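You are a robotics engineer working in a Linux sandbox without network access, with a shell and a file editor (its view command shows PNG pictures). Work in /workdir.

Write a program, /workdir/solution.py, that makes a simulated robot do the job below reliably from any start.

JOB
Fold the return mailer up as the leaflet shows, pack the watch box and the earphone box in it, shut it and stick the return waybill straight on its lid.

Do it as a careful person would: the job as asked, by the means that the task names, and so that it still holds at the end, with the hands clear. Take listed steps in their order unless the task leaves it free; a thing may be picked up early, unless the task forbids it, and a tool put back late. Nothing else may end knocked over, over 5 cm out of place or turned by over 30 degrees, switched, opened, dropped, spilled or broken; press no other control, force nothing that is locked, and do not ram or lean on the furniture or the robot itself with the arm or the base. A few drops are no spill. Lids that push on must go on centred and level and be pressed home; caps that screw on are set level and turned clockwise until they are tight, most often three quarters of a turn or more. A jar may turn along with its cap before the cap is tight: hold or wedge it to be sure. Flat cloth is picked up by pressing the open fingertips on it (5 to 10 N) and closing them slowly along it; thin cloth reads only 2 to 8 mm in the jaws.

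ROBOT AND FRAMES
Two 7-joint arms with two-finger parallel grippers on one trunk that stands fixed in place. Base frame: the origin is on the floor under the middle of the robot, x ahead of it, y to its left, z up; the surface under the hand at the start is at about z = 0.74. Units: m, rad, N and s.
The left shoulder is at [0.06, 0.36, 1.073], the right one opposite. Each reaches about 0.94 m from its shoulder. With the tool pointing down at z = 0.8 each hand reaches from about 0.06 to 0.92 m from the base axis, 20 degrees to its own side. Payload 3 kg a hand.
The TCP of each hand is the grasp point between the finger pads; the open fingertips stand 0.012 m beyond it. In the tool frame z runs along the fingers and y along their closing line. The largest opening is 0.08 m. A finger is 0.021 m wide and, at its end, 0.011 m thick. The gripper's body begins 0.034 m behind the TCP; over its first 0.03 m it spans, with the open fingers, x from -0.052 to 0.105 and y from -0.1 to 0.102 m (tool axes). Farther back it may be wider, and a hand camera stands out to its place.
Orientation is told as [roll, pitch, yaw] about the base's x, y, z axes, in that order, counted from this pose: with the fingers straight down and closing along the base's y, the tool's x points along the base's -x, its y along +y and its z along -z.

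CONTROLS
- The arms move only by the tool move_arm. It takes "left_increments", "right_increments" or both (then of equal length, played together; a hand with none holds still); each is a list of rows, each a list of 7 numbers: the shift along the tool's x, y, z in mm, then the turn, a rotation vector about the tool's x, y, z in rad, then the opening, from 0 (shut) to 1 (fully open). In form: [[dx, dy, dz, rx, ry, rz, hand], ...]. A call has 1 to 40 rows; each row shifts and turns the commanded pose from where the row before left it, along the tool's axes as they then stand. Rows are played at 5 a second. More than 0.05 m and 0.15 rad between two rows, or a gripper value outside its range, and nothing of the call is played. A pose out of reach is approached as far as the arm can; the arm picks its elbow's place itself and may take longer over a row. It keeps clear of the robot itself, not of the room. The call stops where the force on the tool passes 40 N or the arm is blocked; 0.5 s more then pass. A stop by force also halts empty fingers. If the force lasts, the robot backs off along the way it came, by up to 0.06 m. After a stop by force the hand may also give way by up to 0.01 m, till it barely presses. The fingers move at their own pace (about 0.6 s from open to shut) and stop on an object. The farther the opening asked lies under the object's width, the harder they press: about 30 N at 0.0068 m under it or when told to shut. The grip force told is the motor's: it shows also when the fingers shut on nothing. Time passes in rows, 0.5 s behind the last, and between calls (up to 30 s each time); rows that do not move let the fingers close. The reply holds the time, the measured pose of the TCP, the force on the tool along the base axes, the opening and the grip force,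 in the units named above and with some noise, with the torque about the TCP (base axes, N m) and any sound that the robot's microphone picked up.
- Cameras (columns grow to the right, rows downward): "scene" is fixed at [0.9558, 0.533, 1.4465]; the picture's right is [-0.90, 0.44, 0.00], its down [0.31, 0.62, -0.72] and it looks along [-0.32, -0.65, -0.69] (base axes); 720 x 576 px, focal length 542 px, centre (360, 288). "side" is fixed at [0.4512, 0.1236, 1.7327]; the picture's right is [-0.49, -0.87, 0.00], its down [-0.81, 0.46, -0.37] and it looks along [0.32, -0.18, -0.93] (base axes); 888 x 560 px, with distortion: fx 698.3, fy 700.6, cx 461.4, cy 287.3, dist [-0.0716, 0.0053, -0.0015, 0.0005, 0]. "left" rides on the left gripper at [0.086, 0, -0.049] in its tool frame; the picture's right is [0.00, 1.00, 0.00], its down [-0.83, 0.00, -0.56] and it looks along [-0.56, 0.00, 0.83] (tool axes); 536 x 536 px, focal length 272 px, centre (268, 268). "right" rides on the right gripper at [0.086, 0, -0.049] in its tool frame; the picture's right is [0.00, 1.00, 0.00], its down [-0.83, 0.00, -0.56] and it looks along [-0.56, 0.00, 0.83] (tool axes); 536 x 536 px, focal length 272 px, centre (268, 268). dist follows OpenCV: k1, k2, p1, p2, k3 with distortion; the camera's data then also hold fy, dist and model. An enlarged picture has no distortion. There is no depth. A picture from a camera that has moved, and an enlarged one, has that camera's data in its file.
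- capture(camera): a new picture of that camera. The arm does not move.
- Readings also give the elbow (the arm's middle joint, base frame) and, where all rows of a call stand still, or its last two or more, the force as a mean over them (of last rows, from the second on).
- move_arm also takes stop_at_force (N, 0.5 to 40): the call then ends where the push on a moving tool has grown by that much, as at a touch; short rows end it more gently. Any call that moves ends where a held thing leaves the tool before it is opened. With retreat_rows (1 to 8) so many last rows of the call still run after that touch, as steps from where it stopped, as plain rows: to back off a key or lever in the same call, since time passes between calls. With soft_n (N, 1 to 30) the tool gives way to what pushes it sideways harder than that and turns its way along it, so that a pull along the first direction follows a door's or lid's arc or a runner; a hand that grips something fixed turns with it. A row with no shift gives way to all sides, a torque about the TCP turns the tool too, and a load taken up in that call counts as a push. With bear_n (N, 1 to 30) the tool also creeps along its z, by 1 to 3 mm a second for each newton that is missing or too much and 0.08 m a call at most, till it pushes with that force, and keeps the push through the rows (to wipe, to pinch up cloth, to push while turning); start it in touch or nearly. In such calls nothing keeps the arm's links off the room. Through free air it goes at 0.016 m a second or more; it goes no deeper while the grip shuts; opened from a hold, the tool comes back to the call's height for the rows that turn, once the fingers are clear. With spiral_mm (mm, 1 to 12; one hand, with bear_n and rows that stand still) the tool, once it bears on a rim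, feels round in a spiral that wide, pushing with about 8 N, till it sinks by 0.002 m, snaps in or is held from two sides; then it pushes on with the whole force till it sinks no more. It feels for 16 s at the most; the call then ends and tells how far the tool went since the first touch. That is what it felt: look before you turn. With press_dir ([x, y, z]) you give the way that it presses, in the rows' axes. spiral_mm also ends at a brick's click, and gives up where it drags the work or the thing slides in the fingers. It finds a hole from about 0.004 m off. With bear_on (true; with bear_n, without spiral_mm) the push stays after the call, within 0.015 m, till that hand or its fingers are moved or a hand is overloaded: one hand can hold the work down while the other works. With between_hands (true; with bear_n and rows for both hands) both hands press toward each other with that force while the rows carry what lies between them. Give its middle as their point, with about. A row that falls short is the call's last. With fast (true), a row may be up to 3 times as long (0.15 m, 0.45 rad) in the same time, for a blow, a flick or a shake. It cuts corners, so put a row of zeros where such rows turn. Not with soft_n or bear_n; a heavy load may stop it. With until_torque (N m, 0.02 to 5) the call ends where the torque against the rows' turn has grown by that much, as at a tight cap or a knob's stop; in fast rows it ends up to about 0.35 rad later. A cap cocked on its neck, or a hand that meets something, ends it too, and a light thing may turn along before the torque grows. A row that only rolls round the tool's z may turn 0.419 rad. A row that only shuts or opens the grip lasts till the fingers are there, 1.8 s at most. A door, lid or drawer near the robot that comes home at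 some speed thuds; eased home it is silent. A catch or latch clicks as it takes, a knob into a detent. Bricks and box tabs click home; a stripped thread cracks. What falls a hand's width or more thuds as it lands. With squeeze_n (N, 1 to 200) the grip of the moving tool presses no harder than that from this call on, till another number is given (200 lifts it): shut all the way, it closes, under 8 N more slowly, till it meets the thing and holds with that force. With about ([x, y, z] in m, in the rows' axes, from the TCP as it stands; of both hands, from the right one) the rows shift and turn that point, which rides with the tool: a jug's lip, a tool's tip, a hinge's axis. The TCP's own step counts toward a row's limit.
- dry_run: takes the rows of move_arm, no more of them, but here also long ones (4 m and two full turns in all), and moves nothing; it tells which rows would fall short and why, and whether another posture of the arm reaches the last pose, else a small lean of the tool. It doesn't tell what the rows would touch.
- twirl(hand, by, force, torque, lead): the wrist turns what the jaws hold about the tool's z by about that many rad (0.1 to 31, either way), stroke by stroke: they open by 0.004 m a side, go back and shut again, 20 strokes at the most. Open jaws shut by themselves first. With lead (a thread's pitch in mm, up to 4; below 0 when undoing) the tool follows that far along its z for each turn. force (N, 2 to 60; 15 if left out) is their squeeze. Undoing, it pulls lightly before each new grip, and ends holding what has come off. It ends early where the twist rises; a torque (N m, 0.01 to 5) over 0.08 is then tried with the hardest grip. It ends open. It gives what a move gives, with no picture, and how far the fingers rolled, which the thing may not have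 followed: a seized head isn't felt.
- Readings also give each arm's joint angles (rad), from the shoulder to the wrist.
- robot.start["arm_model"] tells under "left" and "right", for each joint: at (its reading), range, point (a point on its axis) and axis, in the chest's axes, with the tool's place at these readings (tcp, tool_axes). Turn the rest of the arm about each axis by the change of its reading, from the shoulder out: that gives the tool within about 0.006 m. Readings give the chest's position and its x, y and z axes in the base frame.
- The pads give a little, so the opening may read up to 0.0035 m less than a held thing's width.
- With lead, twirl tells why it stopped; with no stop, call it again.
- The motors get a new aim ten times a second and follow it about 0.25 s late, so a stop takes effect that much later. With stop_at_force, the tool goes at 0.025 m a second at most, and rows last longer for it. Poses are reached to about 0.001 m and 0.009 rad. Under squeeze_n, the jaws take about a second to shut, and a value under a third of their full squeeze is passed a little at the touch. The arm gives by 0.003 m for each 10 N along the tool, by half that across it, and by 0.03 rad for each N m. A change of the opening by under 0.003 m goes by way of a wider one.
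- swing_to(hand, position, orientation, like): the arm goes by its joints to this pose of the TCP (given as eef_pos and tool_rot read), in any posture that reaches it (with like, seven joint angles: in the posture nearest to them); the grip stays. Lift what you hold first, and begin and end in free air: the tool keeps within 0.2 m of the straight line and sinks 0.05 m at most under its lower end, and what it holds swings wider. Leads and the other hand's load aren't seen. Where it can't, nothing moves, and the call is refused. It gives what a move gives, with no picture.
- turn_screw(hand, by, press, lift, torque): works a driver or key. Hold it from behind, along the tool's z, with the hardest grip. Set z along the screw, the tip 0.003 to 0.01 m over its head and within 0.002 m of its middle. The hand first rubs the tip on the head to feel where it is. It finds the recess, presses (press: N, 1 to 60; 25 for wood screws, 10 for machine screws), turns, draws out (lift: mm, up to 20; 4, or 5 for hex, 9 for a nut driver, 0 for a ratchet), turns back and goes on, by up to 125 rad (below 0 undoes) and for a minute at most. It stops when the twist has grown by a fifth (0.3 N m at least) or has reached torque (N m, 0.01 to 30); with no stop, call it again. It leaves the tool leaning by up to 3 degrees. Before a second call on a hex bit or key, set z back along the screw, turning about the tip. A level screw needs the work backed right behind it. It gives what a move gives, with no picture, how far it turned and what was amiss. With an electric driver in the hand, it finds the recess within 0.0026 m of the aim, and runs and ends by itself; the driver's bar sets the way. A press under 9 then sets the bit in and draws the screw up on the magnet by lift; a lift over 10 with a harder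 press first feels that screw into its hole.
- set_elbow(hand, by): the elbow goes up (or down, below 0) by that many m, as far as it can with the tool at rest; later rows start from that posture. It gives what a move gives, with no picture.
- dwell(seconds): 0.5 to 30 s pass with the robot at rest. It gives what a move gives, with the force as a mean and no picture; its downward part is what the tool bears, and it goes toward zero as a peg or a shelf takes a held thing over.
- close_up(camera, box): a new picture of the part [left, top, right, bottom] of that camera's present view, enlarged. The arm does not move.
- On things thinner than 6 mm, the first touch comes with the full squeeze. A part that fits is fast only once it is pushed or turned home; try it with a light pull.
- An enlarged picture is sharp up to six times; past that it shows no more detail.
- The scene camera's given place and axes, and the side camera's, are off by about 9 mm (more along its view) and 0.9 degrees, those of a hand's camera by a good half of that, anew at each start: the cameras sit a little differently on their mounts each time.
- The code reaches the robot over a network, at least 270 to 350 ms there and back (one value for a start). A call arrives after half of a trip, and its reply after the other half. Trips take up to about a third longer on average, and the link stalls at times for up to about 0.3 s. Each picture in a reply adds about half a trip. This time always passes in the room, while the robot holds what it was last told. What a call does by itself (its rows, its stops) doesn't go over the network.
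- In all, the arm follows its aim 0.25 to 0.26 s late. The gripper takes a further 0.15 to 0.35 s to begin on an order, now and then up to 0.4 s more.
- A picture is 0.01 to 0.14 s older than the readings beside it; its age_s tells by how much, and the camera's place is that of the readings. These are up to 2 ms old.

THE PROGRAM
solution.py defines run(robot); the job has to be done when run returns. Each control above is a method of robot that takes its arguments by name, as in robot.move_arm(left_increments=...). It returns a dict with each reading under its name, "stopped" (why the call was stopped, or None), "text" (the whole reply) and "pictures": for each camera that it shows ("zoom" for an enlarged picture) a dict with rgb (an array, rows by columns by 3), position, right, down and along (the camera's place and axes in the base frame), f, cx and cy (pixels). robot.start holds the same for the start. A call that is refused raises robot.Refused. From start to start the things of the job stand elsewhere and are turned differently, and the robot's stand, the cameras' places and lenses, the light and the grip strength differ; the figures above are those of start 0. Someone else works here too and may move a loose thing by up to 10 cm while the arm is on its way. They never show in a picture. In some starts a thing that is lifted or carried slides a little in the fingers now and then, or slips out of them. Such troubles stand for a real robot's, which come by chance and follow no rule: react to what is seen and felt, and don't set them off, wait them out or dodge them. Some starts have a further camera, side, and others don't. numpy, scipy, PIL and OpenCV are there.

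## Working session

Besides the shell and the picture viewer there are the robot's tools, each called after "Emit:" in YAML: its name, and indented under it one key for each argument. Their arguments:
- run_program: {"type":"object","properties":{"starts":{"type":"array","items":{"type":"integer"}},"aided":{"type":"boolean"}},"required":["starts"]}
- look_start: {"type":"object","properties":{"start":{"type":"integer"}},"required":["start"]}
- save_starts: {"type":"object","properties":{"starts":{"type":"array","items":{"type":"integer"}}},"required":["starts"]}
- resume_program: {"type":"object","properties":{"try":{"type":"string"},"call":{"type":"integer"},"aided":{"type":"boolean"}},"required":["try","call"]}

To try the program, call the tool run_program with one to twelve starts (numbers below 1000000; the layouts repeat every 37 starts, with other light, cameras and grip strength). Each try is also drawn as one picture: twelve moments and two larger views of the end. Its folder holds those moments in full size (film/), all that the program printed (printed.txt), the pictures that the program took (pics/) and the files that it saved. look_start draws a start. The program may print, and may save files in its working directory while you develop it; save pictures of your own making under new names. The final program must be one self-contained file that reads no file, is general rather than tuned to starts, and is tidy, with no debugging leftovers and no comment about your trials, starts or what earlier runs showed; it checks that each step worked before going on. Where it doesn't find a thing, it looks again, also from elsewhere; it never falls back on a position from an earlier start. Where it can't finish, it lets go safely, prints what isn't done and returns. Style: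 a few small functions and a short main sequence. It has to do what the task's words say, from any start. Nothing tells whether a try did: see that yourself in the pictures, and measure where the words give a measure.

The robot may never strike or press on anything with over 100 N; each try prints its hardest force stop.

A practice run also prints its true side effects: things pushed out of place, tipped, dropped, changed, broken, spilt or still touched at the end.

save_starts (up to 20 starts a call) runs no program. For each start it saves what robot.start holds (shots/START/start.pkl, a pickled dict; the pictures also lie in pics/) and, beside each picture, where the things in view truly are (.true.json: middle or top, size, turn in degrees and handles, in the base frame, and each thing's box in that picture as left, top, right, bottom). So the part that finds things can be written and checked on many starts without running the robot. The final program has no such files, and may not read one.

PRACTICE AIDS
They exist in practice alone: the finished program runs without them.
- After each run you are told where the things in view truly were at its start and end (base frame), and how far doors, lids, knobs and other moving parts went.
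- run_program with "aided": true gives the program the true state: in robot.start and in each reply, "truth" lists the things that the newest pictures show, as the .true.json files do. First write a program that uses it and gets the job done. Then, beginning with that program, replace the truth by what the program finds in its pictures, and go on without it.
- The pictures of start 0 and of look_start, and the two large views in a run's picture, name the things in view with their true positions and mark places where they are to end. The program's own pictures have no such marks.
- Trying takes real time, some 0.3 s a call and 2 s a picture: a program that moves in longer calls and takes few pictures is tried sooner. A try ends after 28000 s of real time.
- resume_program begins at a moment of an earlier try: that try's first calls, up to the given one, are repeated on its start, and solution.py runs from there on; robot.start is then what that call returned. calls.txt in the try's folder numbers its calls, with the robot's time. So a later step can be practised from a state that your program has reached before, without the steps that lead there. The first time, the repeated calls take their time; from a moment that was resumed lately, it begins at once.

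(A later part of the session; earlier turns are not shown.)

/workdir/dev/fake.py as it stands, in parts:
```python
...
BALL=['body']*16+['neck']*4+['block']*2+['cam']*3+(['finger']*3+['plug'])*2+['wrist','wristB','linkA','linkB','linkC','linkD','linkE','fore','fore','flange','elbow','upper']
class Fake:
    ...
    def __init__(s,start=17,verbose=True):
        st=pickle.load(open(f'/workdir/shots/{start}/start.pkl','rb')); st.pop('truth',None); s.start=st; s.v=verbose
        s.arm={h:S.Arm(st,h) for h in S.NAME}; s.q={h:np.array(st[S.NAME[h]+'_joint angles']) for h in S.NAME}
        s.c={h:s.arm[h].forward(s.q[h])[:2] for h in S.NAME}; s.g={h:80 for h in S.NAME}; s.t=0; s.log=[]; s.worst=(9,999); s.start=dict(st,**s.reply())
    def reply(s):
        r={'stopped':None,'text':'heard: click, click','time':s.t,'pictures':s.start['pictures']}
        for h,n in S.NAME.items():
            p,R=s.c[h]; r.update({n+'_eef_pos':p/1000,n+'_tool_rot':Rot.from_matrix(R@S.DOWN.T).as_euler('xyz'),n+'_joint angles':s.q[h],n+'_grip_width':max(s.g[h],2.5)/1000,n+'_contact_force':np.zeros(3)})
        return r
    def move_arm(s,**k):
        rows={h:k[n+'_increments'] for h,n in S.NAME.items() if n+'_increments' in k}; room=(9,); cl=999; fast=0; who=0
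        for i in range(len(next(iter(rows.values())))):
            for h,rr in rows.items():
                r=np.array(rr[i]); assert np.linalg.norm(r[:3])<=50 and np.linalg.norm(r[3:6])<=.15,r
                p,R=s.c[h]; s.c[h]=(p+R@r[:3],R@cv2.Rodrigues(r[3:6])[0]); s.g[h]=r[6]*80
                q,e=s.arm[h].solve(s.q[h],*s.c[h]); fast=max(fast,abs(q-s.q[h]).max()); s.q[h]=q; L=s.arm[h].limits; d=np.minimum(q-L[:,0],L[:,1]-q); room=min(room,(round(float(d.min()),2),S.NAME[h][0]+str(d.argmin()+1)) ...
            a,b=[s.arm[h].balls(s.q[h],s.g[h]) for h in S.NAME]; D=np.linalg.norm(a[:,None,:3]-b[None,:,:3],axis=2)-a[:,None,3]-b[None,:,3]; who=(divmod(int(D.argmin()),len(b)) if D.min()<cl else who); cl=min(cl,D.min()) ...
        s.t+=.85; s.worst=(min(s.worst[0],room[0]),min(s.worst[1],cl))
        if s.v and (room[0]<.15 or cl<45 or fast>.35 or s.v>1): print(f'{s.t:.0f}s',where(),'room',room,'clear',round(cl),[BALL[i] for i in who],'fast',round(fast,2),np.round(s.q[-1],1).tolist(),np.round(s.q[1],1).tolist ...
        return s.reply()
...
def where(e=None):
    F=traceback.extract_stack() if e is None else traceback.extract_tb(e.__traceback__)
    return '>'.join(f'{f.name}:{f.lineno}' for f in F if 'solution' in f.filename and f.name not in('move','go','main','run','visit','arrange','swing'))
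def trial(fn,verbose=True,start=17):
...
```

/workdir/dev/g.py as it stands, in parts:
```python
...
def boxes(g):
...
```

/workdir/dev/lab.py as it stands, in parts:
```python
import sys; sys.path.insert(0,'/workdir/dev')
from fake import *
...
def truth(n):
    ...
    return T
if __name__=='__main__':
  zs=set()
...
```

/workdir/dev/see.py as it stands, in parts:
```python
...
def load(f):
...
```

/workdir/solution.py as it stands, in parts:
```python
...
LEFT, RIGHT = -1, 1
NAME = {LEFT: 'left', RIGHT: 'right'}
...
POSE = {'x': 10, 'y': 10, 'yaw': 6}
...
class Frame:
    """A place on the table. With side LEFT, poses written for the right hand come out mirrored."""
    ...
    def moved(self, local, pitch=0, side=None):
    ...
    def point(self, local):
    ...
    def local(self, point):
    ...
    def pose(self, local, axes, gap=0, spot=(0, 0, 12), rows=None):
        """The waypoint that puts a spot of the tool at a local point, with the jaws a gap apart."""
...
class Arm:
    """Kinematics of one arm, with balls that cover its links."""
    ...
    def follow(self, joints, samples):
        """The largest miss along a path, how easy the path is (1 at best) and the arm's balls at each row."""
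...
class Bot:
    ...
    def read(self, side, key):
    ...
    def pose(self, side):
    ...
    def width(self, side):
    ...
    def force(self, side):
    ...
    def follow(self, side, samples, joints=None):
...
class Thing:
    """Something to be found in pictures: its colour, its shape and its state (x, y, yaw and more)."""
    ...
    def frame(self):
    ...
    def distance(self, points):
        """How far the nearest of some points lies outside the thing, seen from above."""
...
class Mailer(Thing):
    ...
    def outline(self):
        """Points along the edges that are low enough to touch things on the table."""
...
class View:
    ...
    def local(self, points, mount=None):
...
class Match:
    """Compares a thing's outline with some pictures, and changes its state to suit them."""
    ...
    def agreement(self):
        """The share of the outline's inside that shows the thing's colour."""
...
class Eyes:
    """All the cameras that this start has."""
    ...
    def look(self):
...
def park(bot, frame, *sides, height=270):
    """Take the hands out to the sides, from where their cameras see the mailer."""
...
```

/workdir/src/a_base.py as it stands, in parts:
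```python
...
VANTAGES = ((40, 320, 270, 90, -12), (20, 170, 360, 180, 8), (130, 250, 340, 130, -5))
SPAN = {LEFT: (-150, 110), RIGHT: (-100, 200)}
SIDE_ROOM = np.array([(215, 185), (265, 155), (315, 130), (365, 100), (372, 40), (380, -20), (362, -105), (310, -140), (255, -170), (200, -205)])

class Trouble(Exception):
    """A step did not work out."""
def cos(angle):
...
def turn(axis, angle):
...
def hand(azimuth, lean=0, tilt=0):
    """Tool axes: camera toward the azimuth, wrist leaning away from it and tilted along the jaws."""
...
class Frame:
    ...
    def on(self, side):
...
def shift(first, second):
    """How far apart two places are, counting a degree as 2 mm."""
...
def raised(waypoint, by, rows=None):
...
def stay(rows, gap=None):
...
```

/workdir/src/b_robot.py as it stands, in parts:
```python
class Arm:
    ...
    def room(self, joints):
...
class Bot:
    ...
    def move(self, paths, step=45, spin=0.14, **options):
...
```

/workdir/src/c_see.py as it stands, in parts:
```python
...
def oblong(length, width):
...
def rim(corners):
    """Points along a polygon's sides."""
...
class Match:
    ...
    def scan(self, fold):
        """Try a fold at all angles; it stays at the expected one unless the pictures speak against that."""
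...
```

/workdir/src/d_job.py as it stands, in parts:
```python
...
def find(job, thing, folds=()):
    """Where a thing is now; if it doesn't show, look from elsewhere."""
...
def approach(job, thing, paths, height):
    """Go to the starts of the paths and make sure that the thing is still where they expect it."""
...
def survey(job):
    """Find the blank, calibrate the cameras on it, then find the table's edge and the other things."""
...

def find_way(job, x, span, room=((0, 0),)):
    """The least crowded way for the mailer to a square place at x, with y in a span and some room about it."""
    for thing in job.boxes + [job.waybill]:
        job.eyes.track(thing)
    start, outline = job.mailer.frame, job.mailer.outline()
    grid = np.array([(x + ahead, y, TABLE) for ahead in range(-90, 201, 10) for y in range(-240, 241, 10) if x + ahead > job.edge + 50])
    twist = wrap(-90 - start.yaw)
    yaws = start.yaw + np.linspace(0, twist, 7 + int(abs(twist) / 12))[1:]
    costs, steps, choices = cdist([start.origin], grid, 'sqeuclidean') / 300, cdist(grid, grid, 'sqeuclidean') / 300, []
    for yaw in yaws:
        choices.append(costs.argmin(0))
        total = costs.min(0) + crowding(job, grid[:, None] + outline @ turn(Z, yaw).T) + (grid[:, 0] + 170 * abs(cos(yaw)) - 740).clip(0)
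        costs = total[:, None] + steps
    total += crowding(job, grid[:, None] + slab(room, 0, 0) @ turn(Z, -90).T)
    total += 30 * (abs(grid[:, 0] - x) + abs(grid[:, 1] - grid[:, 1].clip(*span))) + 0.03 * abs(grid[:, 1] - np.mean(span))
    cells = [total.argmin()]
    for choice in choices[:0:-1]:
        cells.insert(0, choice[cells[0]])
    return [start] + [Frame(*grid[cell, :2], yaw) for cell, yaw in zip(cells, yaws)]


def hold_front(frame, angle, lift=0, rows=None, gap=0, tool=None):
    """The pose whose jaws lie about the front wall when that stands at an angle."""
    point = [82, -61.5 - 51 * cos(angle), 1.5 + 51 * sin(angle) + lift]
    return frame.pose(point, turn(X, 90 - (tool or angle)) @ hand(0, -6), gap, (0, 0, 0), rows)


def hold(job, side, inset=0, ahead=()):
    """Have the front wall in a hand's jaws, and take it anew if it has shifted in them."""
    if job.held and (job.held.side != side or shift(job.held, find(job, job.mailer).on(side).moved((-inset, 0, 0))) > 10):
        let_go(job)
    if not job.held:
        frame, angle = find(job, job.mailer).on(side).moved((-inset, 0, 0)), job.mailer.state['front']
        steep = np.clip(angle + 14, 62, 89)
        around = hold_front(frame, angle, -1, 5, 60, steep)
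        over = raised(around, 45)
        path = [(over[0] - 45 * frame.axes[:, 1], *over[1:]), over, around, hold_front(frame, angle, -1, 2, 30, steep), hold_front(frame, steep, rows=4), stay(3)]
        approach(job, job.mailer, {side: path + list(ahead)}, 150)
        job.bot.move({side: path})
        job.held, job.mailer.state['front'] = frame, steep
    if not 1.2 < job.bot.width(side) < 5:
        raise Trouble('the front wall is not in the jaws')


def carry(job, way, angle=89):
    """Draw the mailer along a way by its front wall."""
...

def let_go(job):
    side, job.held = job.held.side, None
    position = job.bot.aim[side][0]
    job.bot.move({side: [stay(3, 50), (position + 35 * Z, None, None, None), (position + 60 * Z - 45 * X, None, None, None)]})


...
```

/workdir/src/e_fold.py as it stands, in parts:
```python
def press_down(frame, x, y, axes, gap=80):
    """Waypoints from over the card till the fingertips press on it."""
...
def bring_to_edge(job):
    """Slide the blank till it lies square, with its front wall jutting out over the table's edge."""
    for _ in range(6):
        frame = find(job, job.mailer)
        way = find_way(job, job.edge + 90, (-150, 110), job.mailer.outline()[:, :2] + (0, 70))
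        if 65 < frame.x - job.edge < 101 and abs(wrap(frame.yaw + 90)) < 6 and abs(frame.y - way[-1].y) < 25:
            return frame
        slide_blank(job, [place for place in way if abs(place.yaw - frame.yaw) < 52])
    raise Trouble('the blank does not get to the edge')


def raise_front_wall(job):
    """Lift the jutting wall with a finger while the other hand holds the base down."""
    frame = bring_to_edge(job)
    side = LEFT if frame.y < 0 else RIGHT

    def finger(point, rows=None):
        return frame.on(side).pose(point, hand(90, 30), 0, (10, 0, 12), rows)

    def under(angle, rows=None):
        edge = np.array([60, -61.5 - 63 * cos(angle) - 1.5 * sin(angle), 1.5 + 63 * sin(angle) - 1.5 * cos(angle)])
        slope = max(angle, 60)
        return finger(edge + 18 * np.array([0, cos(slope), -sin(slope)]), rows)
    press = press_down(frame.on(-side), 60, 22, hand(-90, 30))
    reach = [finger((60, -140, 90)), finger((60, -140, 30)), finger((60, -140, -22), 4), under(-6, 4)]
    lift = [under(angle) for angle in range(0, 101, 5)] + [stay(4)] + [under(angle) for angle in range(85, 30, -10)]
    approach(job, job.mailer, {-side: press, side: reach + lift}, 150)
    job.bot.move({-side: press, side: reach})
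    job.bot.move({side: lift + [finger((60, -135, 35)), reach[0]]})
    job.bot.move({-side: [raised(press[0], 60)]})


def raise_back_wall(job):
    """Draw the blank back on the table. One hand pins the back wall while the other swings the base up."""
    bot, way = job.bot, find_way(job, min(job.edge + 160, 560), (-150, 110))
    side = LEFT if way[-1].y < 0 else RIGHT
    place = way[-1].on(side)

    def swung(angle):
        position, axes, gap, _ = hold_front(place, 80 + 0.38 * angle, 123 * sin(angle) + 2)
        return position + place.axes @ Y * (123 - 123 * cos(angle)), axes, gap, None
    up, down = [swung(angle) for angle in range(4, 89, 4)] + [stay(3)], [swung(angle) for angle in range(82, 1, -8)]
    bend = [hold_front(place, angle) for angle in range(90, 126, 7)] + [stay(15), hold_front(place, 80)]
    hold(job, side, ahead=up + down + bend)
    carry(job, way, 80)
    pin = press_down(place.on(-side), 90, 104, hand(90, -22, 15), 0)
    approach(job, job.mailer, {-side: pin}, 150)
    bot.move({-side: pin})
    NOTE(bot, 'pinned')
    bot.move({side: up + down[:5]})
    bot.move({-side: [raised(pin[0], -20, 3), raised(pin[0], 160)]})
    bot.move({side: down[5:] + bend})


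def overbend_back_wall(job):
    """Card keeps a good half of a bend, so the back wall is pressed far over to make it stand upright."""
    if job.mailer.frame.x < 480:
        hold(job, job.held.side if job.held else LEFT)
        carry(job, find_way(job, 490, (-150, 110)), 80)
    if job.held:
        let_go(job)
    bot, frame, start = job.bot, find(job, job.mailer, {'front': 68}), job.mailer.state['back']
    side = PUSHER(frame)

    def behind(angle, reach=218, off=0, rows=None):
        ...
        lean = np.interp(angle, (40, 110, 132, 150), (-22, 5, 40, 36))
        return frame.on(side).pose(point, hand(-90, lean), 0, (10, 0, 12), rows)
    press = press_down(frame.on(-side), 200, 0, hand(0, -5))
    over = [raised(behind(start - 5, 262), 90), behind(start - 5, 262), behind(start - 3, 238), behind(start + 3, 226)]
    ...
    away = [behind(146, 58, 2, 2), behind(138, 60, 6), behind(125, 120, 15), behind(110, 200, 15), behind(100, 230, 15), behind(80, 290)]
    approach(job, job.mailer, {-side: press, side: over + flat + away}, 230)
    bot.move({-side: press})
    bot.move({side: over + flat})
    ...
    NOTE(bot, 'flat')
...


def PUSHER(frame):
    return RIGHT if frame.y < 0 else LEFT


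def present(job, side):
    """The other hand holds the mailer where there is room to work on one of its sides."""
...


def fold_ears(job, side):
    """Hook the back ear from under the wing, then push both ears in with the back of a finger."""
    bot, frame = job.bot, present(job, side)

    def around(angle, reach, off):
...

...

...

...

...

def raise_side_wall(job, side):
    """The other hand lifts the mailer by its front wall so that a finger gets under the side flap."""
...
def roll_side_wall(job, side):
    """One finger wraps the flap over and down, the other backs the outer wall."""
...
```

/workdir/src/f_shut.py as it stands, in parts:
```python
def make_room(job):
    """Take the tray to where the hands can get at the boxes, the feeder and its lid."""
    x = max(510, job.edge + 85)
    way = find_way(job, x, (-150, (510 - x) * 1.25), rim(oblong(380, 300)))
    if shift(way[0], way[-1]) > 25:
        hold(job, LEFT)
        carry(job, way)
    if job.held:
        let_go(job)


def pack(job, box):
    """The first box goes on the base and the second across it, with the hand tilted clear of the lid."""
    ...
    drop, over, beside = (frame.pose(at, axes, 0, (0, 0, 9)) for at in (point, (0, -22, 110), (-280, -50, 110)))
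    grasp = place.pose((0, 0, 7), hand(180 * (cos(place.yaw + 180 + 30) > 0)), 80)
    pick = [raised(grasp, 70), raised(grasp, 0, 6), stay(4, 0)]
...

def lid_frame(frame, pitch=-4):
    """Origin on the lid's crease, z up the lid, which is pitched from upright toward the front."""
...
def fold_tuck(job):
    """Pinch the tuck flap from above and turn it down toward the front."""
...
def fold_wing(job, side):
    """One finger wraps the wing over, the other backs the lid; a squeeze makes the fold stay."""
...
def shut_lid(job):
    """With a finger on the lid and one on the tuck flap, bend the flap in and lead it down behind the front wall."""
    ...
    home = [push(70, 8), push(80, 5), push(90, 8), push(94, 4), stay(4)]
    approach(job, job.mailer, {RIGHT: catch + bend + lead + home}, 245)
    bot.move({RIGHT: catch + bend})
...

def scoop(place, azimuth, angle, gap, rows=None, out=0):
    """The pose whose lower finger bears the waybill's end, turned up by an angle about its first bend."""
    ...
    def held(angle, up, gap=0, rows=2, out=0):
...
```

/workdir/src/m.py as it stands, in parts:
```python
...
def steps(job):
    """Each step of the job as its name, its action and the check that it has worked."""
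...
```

```bash
cd /workdir; cp src/z_dev.py bak/z_dev_old.py; head -12 runs/055_start7/calls.txt; ls runs/055_start7 runs/055_start7/pics | head -40
cat > src/z_dev.py <<'EOF'
import pickle, base64, traceback, time as _time
np.set_printoptions(precision=1, suppress=True, linewidth=220)
TRUTH, SEEN, TRACKS, STATES, LOG, DEV = {}, {}, [], {}, [], {'n': 0, 't': 0, 'quiet': False}
KEY = {'front wall': 'front', 'back wall': 'back', 'lid': 'lid', 'tuck flap': 'tuck'}
KEY.update({f'{n} {a}': (b, s) for s, n in NAME.items() for a, b in (('front ear', 'front ear'), ('back ear', 'back ear'), ('lid wing', 'wing'), ('outer wall', 'outer'), ('wall top', 'top'), ('inner wall', 'inner'))})
def short(k): return k if isinstance(k, str) else 'LR'[k[1] > 0] + k[0].replace('ront ', '').replace('ack ', '')
class Spy:
    def __init__(s, robot): s.robot, s.start, s.Refused = robot, robot.start, robot.Refused; s.note(robot.start)
    def note(s, r):
        DEV['t'] = r.get('time') or DEV['t']
        for t in r.get('truth') or []:
            n = t['name'].replace('return mailer ', ''); t['t'] = DEV['t']; TRUTH[n] = t
            if n in ('label feeder', 'watch box', 'earphone box'):
                p = np.r_[np.array(t['centre']) * 1000, t['yaw']]; old = SEEN.setdefault(n, p)
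                if (np.linalg.norm(p[:3] - old[:3]) > 8 or abs((p[3] - old[3] + 90) % 180 - 90) > 8) and p[2] < 780 and t['tilt'] < 100:
                    print(f"   ~ {DEV['t']:.0f}s {n} moved", old, '->', p); SEEN[n] = p
    def __getattr__(s, name):
        def call(**k):
            DEV['n'] += 1; r = getattr(s.robot, name)(**k); s.note(r)
            if r.get('stopped') and name != 'capture': print(f"   ! {DEV['t']:.0f}s #{DEV['n']}", r['stopped'][:200])
            if name == 'move_arm': LOG.append((DEV['n'], DEV['t'], {a: b for a, b in r.items() if a not in ('pictures', 'text')}))
            return r
        return call
def angles(now=True):
    return {KEY[n]: t['now'] for n, t in TRUTH.items() if n in KEY and (not now or DEV['t'] - t['t'] < 0.01 + now)}
def NOTE(bot, tag=''):
    if 'return mailer' not in TRUTH: return
    t = TRUTH['return mailer']
    print(f"  {DEV['t']:.0f}s {tag} |", ' '.join(f'{short(k)}={v:.0f}' for k, v in angles(1e-3).items() if abs(v) > 4), '| M', np.array(t['centre']) * 1000 - [0, 0, 741], t['yaw'], t['tilt'],
          '| F', *(np.linalg.norm(bot.force(s)).round() for s in NAME), f'w {bot.width(LEFT):.1f} {bot.width(RIGHT):.1f}')
def LAB(job, F):
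    job.eyes.look()
    if 'return waybill' not in TRUTH: return
    t = TRUTH['return waybill']; print('   label', F.local(np.array(t['centre']) * 1000), t['yaw'] - F.yaw, t['tilt'], f"age {DEV['t'] - t['t']:.0f}")
    record(job.eyes, job.waybill, dict(job.waybill.state), (), 'lab', tcp=job.bot.pose(RIGHT))
def record(eyes, thing, before, folds, kind, **k):
    TRACKS.append(dict(n=DEV['n'], t=DEV['t'], views=[(v.camera, v.call, v.balls) for v in eyes.views], mounts={c: m.copy() for c, m in eyes.mounts.items()}, tables=eyes.tables, name=thing.name, colour=thing.colour, size=thing.size,
                       before=before, folds=folds, after=dict(thing.state), truth=dict(TRUTH), kind=kind, **k))
def miss(thing):
    t = TRUTH.get({'mailer': 'return mailer', 'waybill': 'return waybill'}.get(thing.name, thing.name))
    if not t: return None
    per = 360 if thing.name == 'mailer' else 180
    return np.array([thing.state['x'] - t['centre'][0] * 1000, thing.state['y'] - t['centre'][1] * 1000, (thing.state['yaw'] - t['yaw'] + per / 2) % per - per / 2])
_track, _moved, _view = Eyes.track, Eyes.moved, Eyes.view
def dev_view(eyes, camera, picture):
    v = _view(eyes, camera, picture); v.call = DEV['n']; v.balls = np.vstack([eyes.bot.follow(side, None)[2][0] for side in NAME]); return v
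def dev_track(eyes, thing, folds=()):
    before, t0 = dict(thing.state), _time.process_time(); ok = _track(eyes, thing, folds); record(eyes, thing, before, folds, 'track', ok=ok); e = miss(thing)
    if e is None:
        if folds or not ok: print(f"  {DEV['t']:.0f}s see {thing.name}", ok, np.array([thing.state[k] for k in POSE]), ' '.join(f'{short(k)}={v:.0f}' for k, v in thing.state.items() if k in Mailer.PANELS))
        return ok
    A = angles(8) if thing.name == 'mailer' else {}
    bad = ' '.join(f'{short(k)}={thing.state.get(k, 0):.0f}/{v:.0f}' for k, v in A.items() if abs(thing.state.get(k, 0) - v) > 9 or k in folds)
    if folds or not ok or abs(e).max() > 2.5: print(f"  {DEV['t']:.0f}s see {thing.name}", '' if ok else 'NOT FOUND', 'err', e, bad, f'cpu {_time.process_time() - t0:.1f}')
    if CHEAT and (abs(e).max() > 5 or not ok) and not thing.state.get('z', 0) % 75:
        print('   CHEAT pose'); ok = True
        for k, d in zip(POSE, e): thing.state[k] -= d
    for k, v in A.items():
        if CHEAT and abs(thing.state.get(k, 0) - v) > 18: print('   CHEAT', short(k), round(thing.state.get(k, 0)), v); thing.state[k] = v
    return ok
def dev_moved(eyes, thing):
    before = dict(thing.state); m = _moved(eyes, thing); record(eyes, thing, before, (), 'moved', ok=m); e = miss(thing)
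    if e is not None:
        true = np.hypot(*e[:2]) + 2 * abs(e[2])
        if m or true > 9: print(f"  {DEV['t']:.0f}s moved? {thing.name}", m, 'true', e)
        if CHEAT and (m and true < 8 or not m and true > 16): print('   CHEAT moved'); return not m
    return m
Eyes.view, Eyes.track, Eyes.moved = dev_view, dev_track, dev_moved
def REPORT(job, trouble):
    print(f"TROUBLE {DEV['t']:.0f}s #{DEV['n']}", trouble, [f'{f.name}:{f.lineno}' for f in traceback.extract_tb(trouble.__traceback__)][1:]); NOTE(job.bot, 'at trouble')
    DEV['troubles'] = DEV.get('troubles', 0) + 1
    if DEV['troubles'] > MAX_TROUBLES: raise Stop()
def DEV_PACKED(job, inside): print('   packed?', inside.name, job.mailer.frame.local(inside.frame.origin), round(inside.frame.yaw - job.mailer.frame.yaw), round(Match(job.eyes.views, inside).agreement(), 2))
class Stop(Exception): pass
def DEV_START(job, todo):
    if RESUME:
        for t, s in zip([job.mailer, job.waybill] + job.boxes, RESUME['things']): t.state = s
        job.edge, job.held = RESUME['edge'], RESUME['held'] and Frame(*RESUME['held']); job.bot.aim, job.bot.gap = RESUME['aim'], RESUME['gap']
        job.eyes.mounts, job.eyes.tables, job.eyes.moment = RESUME['mounts'], RESUME['tables'], None
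        todo = todo[[n for n, _, _ in todo].index(RESUME['step']):]
    return todo
def DEV_STEP(job, name):
    print(f"== {DEV['t']:.0f}s #{DEV['n']} {name}", *([np.array([job.mailer.state[k] for k in POSE]), job.edge] if job.edge else []))
    h = job.held
    STATES[DEV['n']] = dict(step=name, things=[dict(t.state) for t in [job.mailer, job.waybill] + job.boxes], edge=job.edge, held=h and (h.x, h.y, h.yaw, h.side), aim=dict(job.bot.aim), gap=dict(job.bot.gap),
                            mounts={c: m.copy() for c, m in job.eyes.mounts.items()}, tables=job.eyes.tables, model=job.bot.robot.start['arm_model'])
    if name == STOP_AT: raise Stop()
    return True
def DEV_END(job): NOTE(job.bot, 'end')
def dev_run(robot):
    if RESUME: robot.start.setdefault('arm_model', RESUME['model']); robot.start['pictures'] = {}; DEV['n'] = RESUME['n']
    try: _run(Spy(robot))
    except Stop: print('stopped')
    finally: pickle.dump(dict(tracks=TRACKS, states=STATES, log=LOG), open('dev.pkl', 'wb'))
EOF
cat > mk <<'EOF'
#!/usr/bin/env python3
"""mk [cheat=1] [stop='name'] [troubles=6] [resume=run:call]"""
import sys,glob,pickle,base64,subprocess
o=dict(a.split('=',1) for a in sys.argv[1:]); W='/workdir/'
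s=''.join(open(f).read() for f in sorted(glob.glob(W+'src/[a-y]_*.py'))+[W+'src/m.py',W+'src/z_dev.py'])
r='None'
if 'resume' in o:
    run,n=o['resume'].split(':'); st=pickle.load(open(glob.glob(W+f'runs/{run}*/dev.pkl')[0],'rb'))['states'][int(n)]; st['n']=int(n); print('resume at',st['step'])
    r=f"pickle.loads(base64.b64decode({base64.b64encode(pickle.dumps(st))!r}))"
s+=f"CHEAT, STOP_AT, MAX_TROUBLES, RESUME = {int(o.get('cheat',0))}, {o.get('stop')!r}, {int(o.get('troubles',99))}, {r}\n_run, run = run, dev_run\n"
open(W+'solution.py','w').write(s); subprocess.run([sys.executable,'-c','import solution'],cwd=W)
EOF
./mk
cat > dev/dry.py <<'EOF'
# whole job against the fake robot with perfect eyes
import sys,os,io,contextlib; sys.path.insert(0,'/workdir/dev'); os.chdir('/workdir')
from lab import *
D=pickle.load(open('/workdir/dev/layouts.pkl','rb'))
def put(t,p): t.state.update(x=float(p[0]),y=float(p[1]),yaw=float(p[2]))
def track(eyes,thing,folds=()): thing.state.update(folds); return True
S.Eyes.track=track; S.Eyes.moved=lambda e,t:False; S.Eyes.look=lambda e:[]; S.Eyes.__init__=lambda e,b:e.__dict__.update(views=[],mounts={},tables={})
S.LAB=lambda *a:0
def boxdist(t,P,h):
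    L=t.frame.local(P[:,:3]); b=np.c_[abs(L[:,:2])-np.array(t.size[:2])/2,L[:,2]-h]
    return np.linalg.norm(b.clip(0),axis=1)+b.max(1).clip(None,0)-P[:,3]
def dry(n,d=None,first=0,last=99,verbose=0,prep=None):
    d=d or D[n]; R=Fake(n,verbose); job=S.Job(R); job.edge=round((d['es'][3]-35)/50)*50+35
    for t,k in zip([job.mailer,job.waybill]+job.boxes,('mailer','label','ear','watch')): put(t,d[k])
    F=Thing('feeder',0,(120,118,75)); F.put(job.waybill.frame.moved((0,32,0))); out=[]; hits={}; places=[]
    mv=R.move_arm
    def move_arm(**k):
        n0=len(R.log); r=mv(**k); return r
    step=[0]; _b=S.Arm.balls
    def check(name):
        for poses,wh in R.log:
            pass
    S.park(job,VANTAGES[1]); S.park(job); prep and prep(job)
    R.hook=[]
    fw=S.find_way
    def find_way(job,*a):
        w=fw(job,*a); P=np.vstack([p.point(job.mailer.outline()) for p in w[1:]])
        g=[t.distance(P) for t in [F]+[b for b in job.boxes if not b.state.get('z')]]
        places.append(f'({w[-1].x:.0f},{w[-1].y:.0f})'+(str(np.round(g).astype(int).tolist()) if min(g)<4 else '')); return w
    S.find_way=find_way
    for i,(name,action,chk) in enumerate(S.steps(job)):
        if i<max(first,1) or i>last: continue
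        R.balls=[]
        try:
            action(job)
            if 'packing' in name: b=job.boxes['watch' in name]; b.put(job.mailer.frame); b.state['z']=3; S.find(job,job.mailer)
            elif chk: chk(job)
        except Trouble as e: out.append(f'{name}: {e} {where(e)} {LASTR[0]}'); break
        P=np.vstack(R.balls); h=[]
        if 'waybill' not in name and (x:=boxdist(F,P,75)).min()<8: h.append(f'feeder {x.min():.0f} {BALL[x.argmin()%len(BALL)]}')
        for b in job.boxes:
            if not b.state.get('z') and (x:=boxdist(b,P,19)).min()<4: h.append(f'{b.name} {x.min():.0f} {BALL[x.argmin()%len(BALL)]}')
        x=(job.edge+485+(P[:,2]-740).clip(0)*.35-P[:,0])*.94-P[:,3]
        if x.min()<8: h.append(f'leaflet {x.min():.0f} {BALL[x.argmin()%len(BALL)]}')
        if h: out.append(f'{name}: '+', '.join(h))
    S.find_way=fw
    return f'{n} E{job.edge} {R.t:.0f}s {np.round(R.worst,2).tolist()} '+' '.join(p for i,p in enumerate(places) if i==0 or p!=places[i-1])+''.join('\n     '+o for o in out)
if __name__=='__main__':
    from multiprocessing import Pool
    ns=[int(a) for a in sys.argv[1:]] or range(37)
    for r in Pool(2).imap(dry,ns): print(r,flush=True)
EOF
python3 - <<'EOF'
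s=open('/workdir/dev/fake.py').read()
s=s.replace("s.log=[]; s.worst","s.log=[]; s.balls=[]; s.worst").replace("; s.log.append(({h:(*s.c[h],s.g[h]/80) for h in S.NAME},where()))","; s.balls+=[a,b]")
s=s.replace("'arrange','swing'))","'arrange','swing'))")
open('/workdir/dev/fake.py','w').write(s)
EOF
export OMP_NUM_THREADS=1; time python3 dev/dry.py 17 9
```

```text
1 8.9 s move_arm
2 9.2 s capture
3 9.9 s capture
4 10.4 s capture
5 11.0 s capture
6 15.7 s move_arm
7 16.1 s capture
8 16.7 s capture
9 17.3 s capture
10 17.9 s capture
11 25.1 s move_arm
12 25.4 s capture
runs/055_start7:
calls.txt
film
film.png
moves.pkl
pics
printed.txt
solution.py
truth.pkl

runs/055_start7/pics:
000_left.json
000_left.png
000_right.json
000_right.png
000_scene.json
000_scene.png
000_side.json
000_side.png
003_scene.json
003_scene.png
004_right.json
004_right.png
005_left.json
005_left.png
006_side.json
006_side.png
009_scene.json
009_scene.png
010_right.json
010_right.png
011_left.json
011_left.png
012_side.json
012_side.png
015_scene.json
015_scene.png
016_right.json
016_right.png
017_left.json
17 E335 535s [0.08, 21.95] (425,-40) (495,-40) (495,100) (510,0)
     packing the earphone box: the earphone box is not in the jaws pack:1026 [0.14, 1.0, 367.45]
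9 E435 260s [0.17, 6.32] (525,-140) (560,-140)
     locking the left wall: the arms cannot make this move roll_side_wall:975>nudge_back_wall:965>leap:332 [31.17, -6.29, 129.91]
real	0m59.035s
user	1m33.896s
sys	0m1.774s
```

```bash
cd /workdir; python3 - <<'EOF'
s=open('/workdir/dev/fake.py').read()
s=s.replace("max(s.g[h],2.5)/1000","max(s.g[h],getattr(s,'minw',2.5) if h<0 and __import__('inspect').stack(0) and 'pack' in where() and 'hold' not in where() and 'carry' not in where() else 2.5)/1000".replace(" and __import__('inspect').stack(0)",""))
s=s.replace("s.log=[]; s.balls=[]","s.log=[]; s.minw=51; s.balls=[]")
open('/workdir/dev/fake.py','w').write(s)
s=open('/workdir/src/z_dev.py').read()
s=s.replace("v.call = DEV['n'];","DEV[camera] = v.call = DEV.get(camera, -1) + 1;")
open('/workdir/src/z_dev.py','w').write(s)
EOF
./mk
cat > dev/scan.py <<'EOF'
from dry import *
def one(a):
    what,x,y=a; R=Fake(17,0); job=S.Job(R); job.edge=min(x-160,435); put(job.mailer,(x,y,-90)); job.mailer.state.update(front=68,back=32)
    put(job.waybill,(560,-900,-90)); put(job.boxes[0],(x+150,y+260,-120)); put(job.boxes[1],(x,y+260,0))
    S.find_way=lambda job,*a:[job.mailer.frame]*2
    try:
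        S.park(job); R.worst=(9,999)
        if what[:2]=='ob': S.PUSHER=lambda f:LEFT if what[2]=='L' else RIGHT; S.overbend_back_wall(job)
        elif what[:2]=='sd':
            side=LEFT if what[2]=='L' else RIGHT
            if side==RIGHT: job.mailer.state['inner',LEFT]=98
            S.fold_ears(job,side); S.raise_side_wall(job,side); S.roll_side_wall(job,side)
        elif what=='pack': [S.pack(job,b) for b in job.boxes]
        elif what=='wings': S.fold_tuck(job); S.fold_wing(job,RIGHT); S.fold_wing(job,LEFT)
        elif what=='shut': S.shut_lid(job)
        elif what=='front': job.edge=x-90; S.bring_to_edge=lambda job:job.mailer.frame; S.raise_front_wall(job)
        elif what=='back': job.mailer.state['front']=46; S.raise_back_wall(job)
        S.park(job)
    except Trouble as e: return ('X'+where(e).split(':')[0][:7]).rjust(9)
    return f'{R.worst[0]:5.2f}/{R.worst[1]:3.0f}'
if __name__=='__main__':
    from multiprocessing import Pool
    ys=eval(sys.argv[1]); print(' '*10,' '.join(f'{y:9d}' for y in ys))
    for spec in sys.argv[2:]:
        what,xs=spec.split(':')
        for x in eval(xs+','): print(f'{what:6s}{x}',' '.join(Pool(2).map(one,[(what,x,y) for y in ys],1)),flush=True)
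EOF
cd dev; export OMP_NUM_THREADS=1; time python3 scan.py "range(-160,201,40)" obR:490,525,560 obL:490,525,560 sdL:490,525,560 sdR:490,560
```

```text
                -160      -120       -80       -40         0        40        80       120       160       200
obR   490  0.60/ 83  0.65/ 83  0.60/ 83  0.54/ 83  0.49/ 83  0.45/ 83  0.43/ 83  0.41/ 83  Xoverben  Xoverben
obR   525  0.71/ 71  0.76/ 57  0.70/ 83  0.65/ 83  0.60/ 83  0.56/ 80  0.47/ 83  Xoverben  Xoverben  Xoverben
obR   560  0.76/ 72  0.72/ 80  0.68/ 83  0.61/ 83  0.51/ 83  Xoverben  Xoverben  Xoverben  Xoverben  Xoverben
obL   490  Xoverben  0.41/ 83  0.43/ 83  0.45/ 83  0.49/ 83  0.54/ 83  0.60/ 83  0.65/ 70  0.60/ 60  0.56/ 73
obL   525  Xoverben  Xoverben  0.48/ 80  0.57/ 83  0.60/ 83  0.65/ 83  0.70/ 83  0.76/ 83  0.71/ 82  0.67/ 75
obL   560  Xoverben  Xoverben  Xoverben  Xoverben  0.53/ 83  0.63/ 83  0.70/ 83  0.75/ 83  0.79/ 82  0.78/ 75
sdL   490  0.04/ 44  Xfold_ea  0.20/  8  0.29/ 20  0.31/ 19  0.26/ 13  0.22/ 34  0.20/ 17  0.18/ 17  0.11/ 18
sdL   525  Xfold_ea  0.24/  5  0.31/  7  0.35/ 21  0.35/ 35  0.36/ 32  0.32/ 35  0.24/ 38  0.25/ 44  0.26/  7
sdL   560  Xroll_si  Xroll_si  Xroll_si  0.41/ 44  0.47/ 44  0.44/ 44  0.40/ 44  0.38/ 44  0.37/ 44  0.37/ 44
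sdR   490  0.17/ 20  0.18/ 19  0.23/ 35  0.27/ 14  0.31/ 19  0.25/ 21  0.22/  8  Xfold_ea  0.11/ 44  Xfold_ea
sdR   560  0.33/ 19  0.39/ 44  0.42/ 44  0.45/ 44  0.46/ 44  0.43/ 44  0.38/ 44  0.35/ 44  0.31/ 44  0.29/ 44
real	7m45.983s
user	14m39.733s
sys	0m1.452s
```

```bash
cd /workdir; python3 - <<'EOF'
s=open('/workdir/src/e_fold.py').read()
s=s.replace("    side = LEFT if frame.y < 0 else RIGHT\n","    side = LEAD(frame)\n").replace("    side = LEFT if way[-1].y < 0 else RIGHT\n","    side = LEAD(way[-1])\n")
s=s.replace("def PUSHER(frame):","def LEAD(frame):\n    return LEFT if frame.y < 0 else RIGHT\n\n\ndef PUSHER(frame):")
open('/workdir/src/e_fold.py','w').write(s)
s=open('/workdir/dev/scan.py').read()
s=s.replace("elif what=='front': ","elif what[:5]=='front': S.LEAD=lambda f:LEFT if what[5]=='L' else RIGHT; ").replace("elif what=='back': ","elif what[:4]=='back': S.LEAD=lambda f:LEFT if what[4]=='L' else RIGHT; ")
open('/workdir/dev/scan.py','w').write(s)
EOF
./mk; cd dev; export OMP_NUM_THREADS=1; time python3 scan.py "range(-150,101,50)" frontR:375,425,575 backR:445,495,525,560 pack:510,560 wings:510,560 shut:510,535,560
```

```text
                -150      -100       -50         0        50       100
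frontR375  Xraise_f  Xraise_f     Xpark  0.11/ 35  0.19/ 35  0.34/ 35
frontR425  Xraise_f  Xraise_f  0.04/ 35  0.10/ 35  0.25/ 35  0.40/ 35
frontR575  0.14/ 35  0.24/ 35  0.25/ 35  0.39/ 35  0.51/ 35  0.64/ 35
backR 445  Xraise_b  Xraise_b  0.05/ 33  0.11/ 71  0.19/ 62  0.28/ 55
backR 495  0.04/ 23  0.10/ 30  0.15/ 31  0.19/ 76  0.26/ 68  0.33/ 60
backR 525  0.13/ 26  0.16/ 27  0.23/ 33  0.31/ 41  0.32/ 73  0.39/ 65
backR 560  0.21/ 76  0.28/ 76  0.23/ 76  0.40/ 76  0.48/ 76  0.48/ 71
pack  510  0.47/197  0.20/203  0.23/204  0.32/204  0.28/204  0.22/204
pack  560  0.47/197  0.47/202  0.33/204  0.18/204  0.19/204  0.14/204
wings 510  0.23/ 71  0.30/ 71  0.33/ 71  0.21/ 44  0.10/ 30  0.00/ 14
wings 560  0.37/ 71  0.44/ 71  0.36/ 71  0.25/ 71  0.21/ 71  0.12/ 71
shut  510  0.47/210  0.56/181  0.52/187  0.27/175  Xshut_li  Xshut_li
shut  535  0.57/210  0.50/199  Xshut_li  Xshut_li  Xshut_li  Xshut_li
shut  560  0.35/205  Xshut_li  Xshut_li  Xshut_li  Xshut_li  Xshut_li
real	4m19.297s
user	8m2.697s
sys	0m1.508s
```

```bash
cd /workdir; python3 - <<'EOF'
s=open('/workdir/src/e_fold.py').read()
s=s.replace("    side = LEAD(frame)\n","    side = nearer_hand(frame, -1)\n").replace("    side = LEAD(way[-1])\n","    side = nearer_hand(way[-1], -1)\n")
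s=s.replace("    side = nearer_hand(frame, -1)\n","    side = -nearer_hand(frame)\n").replace("nearer_hand(way[-1], -1)","-nearer_hand(way[-1])")
s=s[:s.index("def LEAD(frame):")]+s[s.index("def present("):]
s=s.replace('''    if job.mailer.frame.x < 480:
        hold(job, job.held.side if job.held else LEFT)
        carry(job, find_way(job, 490, (-150, 110)), 80)
    if job.held:
        let_go(job)
    bot, frame, start = job.bot, find(job, job.mailer, {'front': 68}), job.mailer.state['back']
    side = PUSHER(frame)
''','''    bring(job, job.held.side if job.held else RIGHT, work_way(job, LEFT))
    let_go(job)
    bot, frame, start = job.bot, find(job, job.mailer, {'front': 68}), job.mailer.state['back']
''')
s=s.replace("return frame.on(side).pose(point, hand(-90, lean), 0, (10, 0, 12), rows)\n    press = press_down(frame.on(-side), 200","return frame.pose(point, hand(-90, lean), 0, (10, 0, 12), rows)\n    press = press_down(frame.on(LEFT), 200")
a=s.index("    approach(job, job.mailer, {-side: press, side: over + flat + away}"); b=s.index("def present(")
s=s[:a]+s[a:b].replace("-side","LEFT").replace("side","RIGHT")+s[b:]
a=s.index("def present("); b=s.index("def fold_ears(")
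s=s[:a]+s[b:]
s=s.replace("    bot, frame = job.bot, present(job, side)\n","    bring(job, -side, work_way(job, side))\n    hold(job, -side)\n    bot, frame = job.bot, find(job, job.mailer).on(side)\n")
s=s.replace("find_way(job, job.edge + 90, (-150, 110),","find_way(job, job.edge + 90, (-130, 90),")
s=s.replace("find_way(job, min(job.edge + 160, 560), (-150, 110))","find_way(job, np.clip(525, job.edge + 75, job.edge + 160), (-130, 80))")
s=s.replace('''def overbend_back_wall(job):''','''def work_way(job, side):
    """The way to a place where the hands reach, and have room for, one side of the mailer."""
    x = np.clip(525 if side == LEFT else 545, job.edge + 75, job.edge + 220)
    return find_way(job, x, (-110, 70) if side == LEFT else (-100, 120 + 1.5 * (x - 520)), SIDE_ROOM * (side == RIGHT))


def overbend_back_wall(job):''')
open('/workdir/src/e_fold.py','w').write(s)
s=open('/workdir/src/d_job.py').read()
s=s.replace('''def let_go(job):
    side, job.held = job.held.side, None
    position = job.bot.aim[side][0]
    job.bot.move({side: [stay(3, 50), (position + 35 * Z, None, None, None), (position + 60 * Z - 45 * X, None, None, None)]})
''','''def bring(job, side, way):
    """Take the mailer to the end of a way, unless it is about there."""
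    if shift(way[0], way[-1]) > 16:
        hold(job, side)
        carry(job, way)


def let_go(job):
    if job.held:
        side, job.held = job.held.side, None
        position = job.bot.aim[side][0]
        job.bot.move({side: [stay(3, 50), (position + 35 * Z, None, None, None), (position + 60 * Z - 45 * X, None, None, None)]})
''')
s=s.replace("    if job.held and (job.held.side != side or","    if job.held and (job.held.side != side or")
s=s.replace('''def find_way(job, x, span, room=((0, 0),)):
    """The least crowded way for the mailer to a square place at x, with y in a span and some room about it."""
    for thing in job.boxes + [job.waybill]:
        job.eyes.track(thing)
    start, outline = job.mailer.frame, job.mailer.outline()
''','''def find_way(job, x, span, room=((0, 0),)):
    """The least crowded way for the mailer to a square place at x, with y in a span and some room about it."""
    start, outline = find(job, job.mailer), job.mailer.outline()
    for thing in job.boxes + [job.waybill]:
        job.eyes.track(thing)
''')
s=s.replace('''def hold_front(''','''def nearer_hand(frame):
    return LEFT if frame.y > 0 else RIGHT


def hold_front(''')
open('/workdir/src/d_job.py','w').write(s)
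s=open('/workdir/src/e_fold.py').read()
s=s.replace('''        frame = find(job, job.mailer)
        way = find_way(job, job.edge + 90, (-130, 90), job.mailer.outline()[:, :2] + (0, 70))
''','''        way = find_way(job, job.edge + 90, (-130, 90), job.mailer.outline()[:, :2] + (0, np.clip(435 - job.edge, 0, 70)))
        frame = way[0]
''')
open('/workdir/src/e_fold.py','w').write(s)
s=open('/workdir/src/f_shut.py').read()
s=s.replace('''    x = max(510, job.edge + 85)
    way = find_way(job, x, (-150, (510 - x) * 1.25), rim(oblong(380, 300)))
    if shift(way[0], way[-1]) > 25:
        hold(job, LEFT)
        carry(job, way)
    if job.held:
        let_go(job)
''','''    x = max(505, job.edge + 55)
    bring(job, LEFT, find_way(job, x, (-150, 40 - 4.5 * (x - 505)), rim(oblong(380, 300))))
    let_go(job)
''')
s=s.replace("hand(180 * (cos(place.yaw + 180 + 30) > 0))","hand(180 * (cos(place.yaw) > 0))")
s=s.replace('''    if job.held:
        let_go(job)
    bot, frame = job.bot, find(job, job.mailer)
''','''    let_go(job)
    bot, side = job.bot, nearer_hand(find(job, job.mailer))
    frame = job.mailer.frame.on(side)
''')
a=s.index("    approach(job, job.mailer, {RIGHT: catch"); b=s.index("def scoop(")
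s=s[:a]+s[a:b].replace("RIGHT","side")+s[b:]
open('/workdir/src/f_shut.py','w').write(s)
s=open('/workdir/src/a_base.py').read()
s=s.replace("SPAN = {LEFT: (-150, 110), RIGHT: (-100, 200)}\n","")
open('/workdir/src/a_base.py','w').write(s)
EOF
./mk; export OMP_NUM_THREADS=1; time timeout 570 python3 dev/dry.py $(seq 1 16)
```

```text
1 E385 816s [0.16, 35.13] (475,70) (525,70) (545,150) (505,40)
2 E285 899s [0.0, 25.78] (375,20) (445,20) (505,20) (505,90) (505,40)
     raising the back wall: leaflet -0 block
3 E385 817s [0.16, 35.13] (475,60) (525,60) (545,150) (505,40)
4 E385 777s [0.15, 35.13] (475,50) (525,50) (545,150) (505,40)
5 E285 865s [0.01, 20.57] (375,-40) (445,-40) (505,-40) (505,50) (505,10)
     raising the back wall: leaflet -0 block
6 E385 824s [0.18, 7.17] (475,-130)[37, -1, 46] (475,-130)[33, -1, 54] (525,-130)[32, -19, 40] (525,-110) (545,-10) (505,-80)
7 E335 813s [0.05, 6.94] (425,-130) (495,-130) (525,-110)[51, 50, -3] (525,-110)[58, 107, -3] (545,-20) (505,-80)
8 E385 841s [0.24, 19.84] (475,-60) (525,-60) (545,40) (505,-10)
9 E435 497s [0.15, 35.13] (525,-120) (525,-110) (545,-20) (505,-70)
     packing the earphone box: the arms cannot make this move pack:1022>approach:689>leap:328 [11.22, -1.3, 308.17]
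10 E385 832s [0.18, 24.67] (475,-40) (525,-40) (545,100) (505,20)
11 E285 858s [0.05, 10.3] (375,-90) (445,-80) (505,-70) (505,70) (505,-90)
     raising the front wall: feeder 5 body
     raising the back wall: leaflet -0 block
real	9m30.030s
user	0m0.858s
sys	0m0.140s
```

```bash
cd /workdir; python3 - <<'EOF'
s=open('/workdir/src/e_fold.py').read()
s=s.replace("job.edge + 75, job.edge + 220)\n    return find_way(job, x, (-110, 70) if side == LEFT else (-100, 120 + 1.5 * (x - 520))","job.edge + 75, job.edge + 210)\n    return find_way(job, x, (-110 if x > 520 else -80, 70) if side == LEFT else (-100, 90 + 1.5 * (x - 495))")
open('/workdir/src/e_fold.py','w').write(s)
s=open('/workdir/src/f_shut.py').read()
a=s.index("def pack("); b=s.index("def lid_frame(")
s=s[:a]+'''def grip(job, box):
    """Shut the left hand on a box. One at the limit of reach is first drawn nearer with the hand leaning."""
    bot, place = job.bot, find(job, box)
    position, axes, _, _ = place.pose((0, 0, 7), hand(180 * (cos(place.yaw) > 0)))
    out = (position - bot.arm[LEFT].points[1]) * (1, 1, 0)
    excess, out = np.linalg.norm(out) - 760, out / np.linalg.norm(out)
    path = [(position, axes, 80, 6), stay(4, 0)]
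    if excess > 0:
        lean, near = turn(np.cross(out, Z), 12), position - out * (excess + 10)
        position = position + (lean - np.eye(3)) @ (12 * Z) + 4 * Z
        path = [(position, lean @ axes, 80, 6), stay(4, 0), (near + 6 * Z, None, 0, 8), stay(3, 76), (near, axes, 80, 4), stay(4, 0)]
    path = [raised(path[0], 70)] + path
    approach(job, box, {LEFT: path}, 270)
    bot.move({LEFT: path})
    if abs(bot.width(LEFT) - box.size[1]) > 6:
        raise Trouble(f'the {box.name} is not in the jaws')


def pack(job, box):
    """The first box goes on the base and the second across it, with the hand tilted clear of the lid."""
    make_room(job)
    bot, frame = job.bot, find(job, job.mailer)
    point, axes = ((0, 5, 31), hand(-90)) if box is job.boxes[0] else ((0, -7, 69), hand(0, 0, 25))
    drop, over, beside = (frame.pose(at, axes, 0, (0, 0, 9)) for at in (point, (0, -22, 110), (-280, -50, 110)))
    grip(job, box)
    position = bot.aim[LEFT][0]
    x, y, _ = frame.local(position)
    bot.move({LEFT: [(position + 90 * Z, None, 0, None), (frame.point((min(x, -280), y, 110)), None, 0, None)]}, step=25)
    approach(job, job.mailer, {LEFT: [beside, over, drop]}, 100)
    bot.move({LEFT: [over, raised(drop, 15, 5), raised(drop, 0, 4), stay(2)]}, step=30)
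    NOTE(bot, 'lowered')
    bot.move({LEFT: [stay(4, box.size[1] + 8), (over[0], None, None, 6), (frame.point((-60, -90, 200)), None, None, None)]})


'''+s[b:]
open('/workdir/src/f_shut.py','w').write(s)
s=open('/workdir/dev/fake.py').read()
s=s.replace("s.t+=.85; s.worst=","s.t+=.85; s.wat=(where(),room) if room[0]<s.worst[0] else getattr(s,'wat',0); s.worst=").replace("'pack' in where() and 'hold' not in where() and 'carry' not in where()","'grip' in where()")
open('/workdir/dev/fake.py','w').write(s)
s=open('/workdir/dev/dry.py').read()
s=s.replace("{np.round(R.worst,2).tolist()} '+","{np.round(R.worst,2).tolist()} {R.wat if R.worst[0]<.1 else ''} '+")
open('/workdir/dev/dry.py','w').write(s)
EOF
./mk cheat=1 troubles=5; export OMP_NUM_THREADS=1
cat > /tmp/t.py <<'EOF'
# smoke test of the real eyes on recorded survey pictures
import sys; sys.path.insert(0,'/workdir/dev')
from lab import *
import time
def load(f):
    p=json.load(open(f[:-4]+'.json')); p['rgb']=cv2.imread(f)[...,::-1].copy(); return p
n=int(sys.argv[1]); R=Fake(n,0); fs=sorted(glob.glob(f'/workdir/runs/055_start{n}/pics/*.png')); q={}
R.start['pictures']={f.split('_')[-1][:-4]:load(f) for f in fs if '/000_' in f}
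for f in fs:
    if '/000_' not in f: q.setdefault(f.split('_')[-1][:-4],[]).append(f)
R.capture=lambda camera:{'pictures':{camera:load(q[camera].pop(0))}}
for t in truth(n).values(): t['t']=0; S.TRUTH[t['name'].replace('return mailer ','')]=t
job=S.Job(R); t0=time.time(); S.survey(job); print('survey',time.time()-t0,job.edge,[S.miss(t) for t in [job.mailer,job.waybill]+job.boxes])
t0=time.time(); w=S.find_way(job,job.edge+90,(-130,90)); print(time.time()-t0,[(round(p.x),round(p.y),round(p.yaw)) for p in w])
t0=time.time(); job.eyes.moment=None; print(job.eyes.moved(job.mailer),time.time()-t0)
EOF
python3 /tmp/t.py 7 & python3 /tmp/t.py 9; wait
```

```text
  0s see mailer  err [-1.5  5.2 -1.1]  cpu 1.8
   CHEAT pose
survey 34.340189695358276 434.0 [array([-0.4, -0. , -0.6]), array([-0.8, -0.9, -1. ]), array([-0.2, -0.6, -0.2]), array([1.3, 1.2, 0.3])]
7.179667711257935 [(570, -94, -115), (564, -110, -112), (554, -120, -108), (544, -120, -105), (534, -120, -102), (524, -120, -99), (524, -120, -96), (524, -120, -93), (524, -120, -90)]
False 1.2520573139190674
  0s see mailer  err [-6.1 -2.  -0.2]  cpu 1.9
   CHEAT pose
survey 34.340187072753906 334.0 [array([ 0. , -0.3,  0. ]), array([ 1.4, -1.1,  0.5]), array([-0.1,  0.5, -0.1]), array([-0.5, -0.3,  0.4])]
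7.574629545211792 [(508, -102, -126), (504, -110, -121), (494, -120, -117), (484, -130, -112), (474, -130, -108), (454, -130, -103), (444, -130, -99), (434, -130, -94), (424, -130, -90)]
False 1.5417976379394531
```

```bash
cd /workdir; (for i in $(seq 1 60); do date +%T; ps -eo pcpu,etime,time,args --sort=-pcpu | head -4 | cut -c1-120; sleep 45; done > /tmp/ps.log 2>&1 &)
```

```text
(no output)
```

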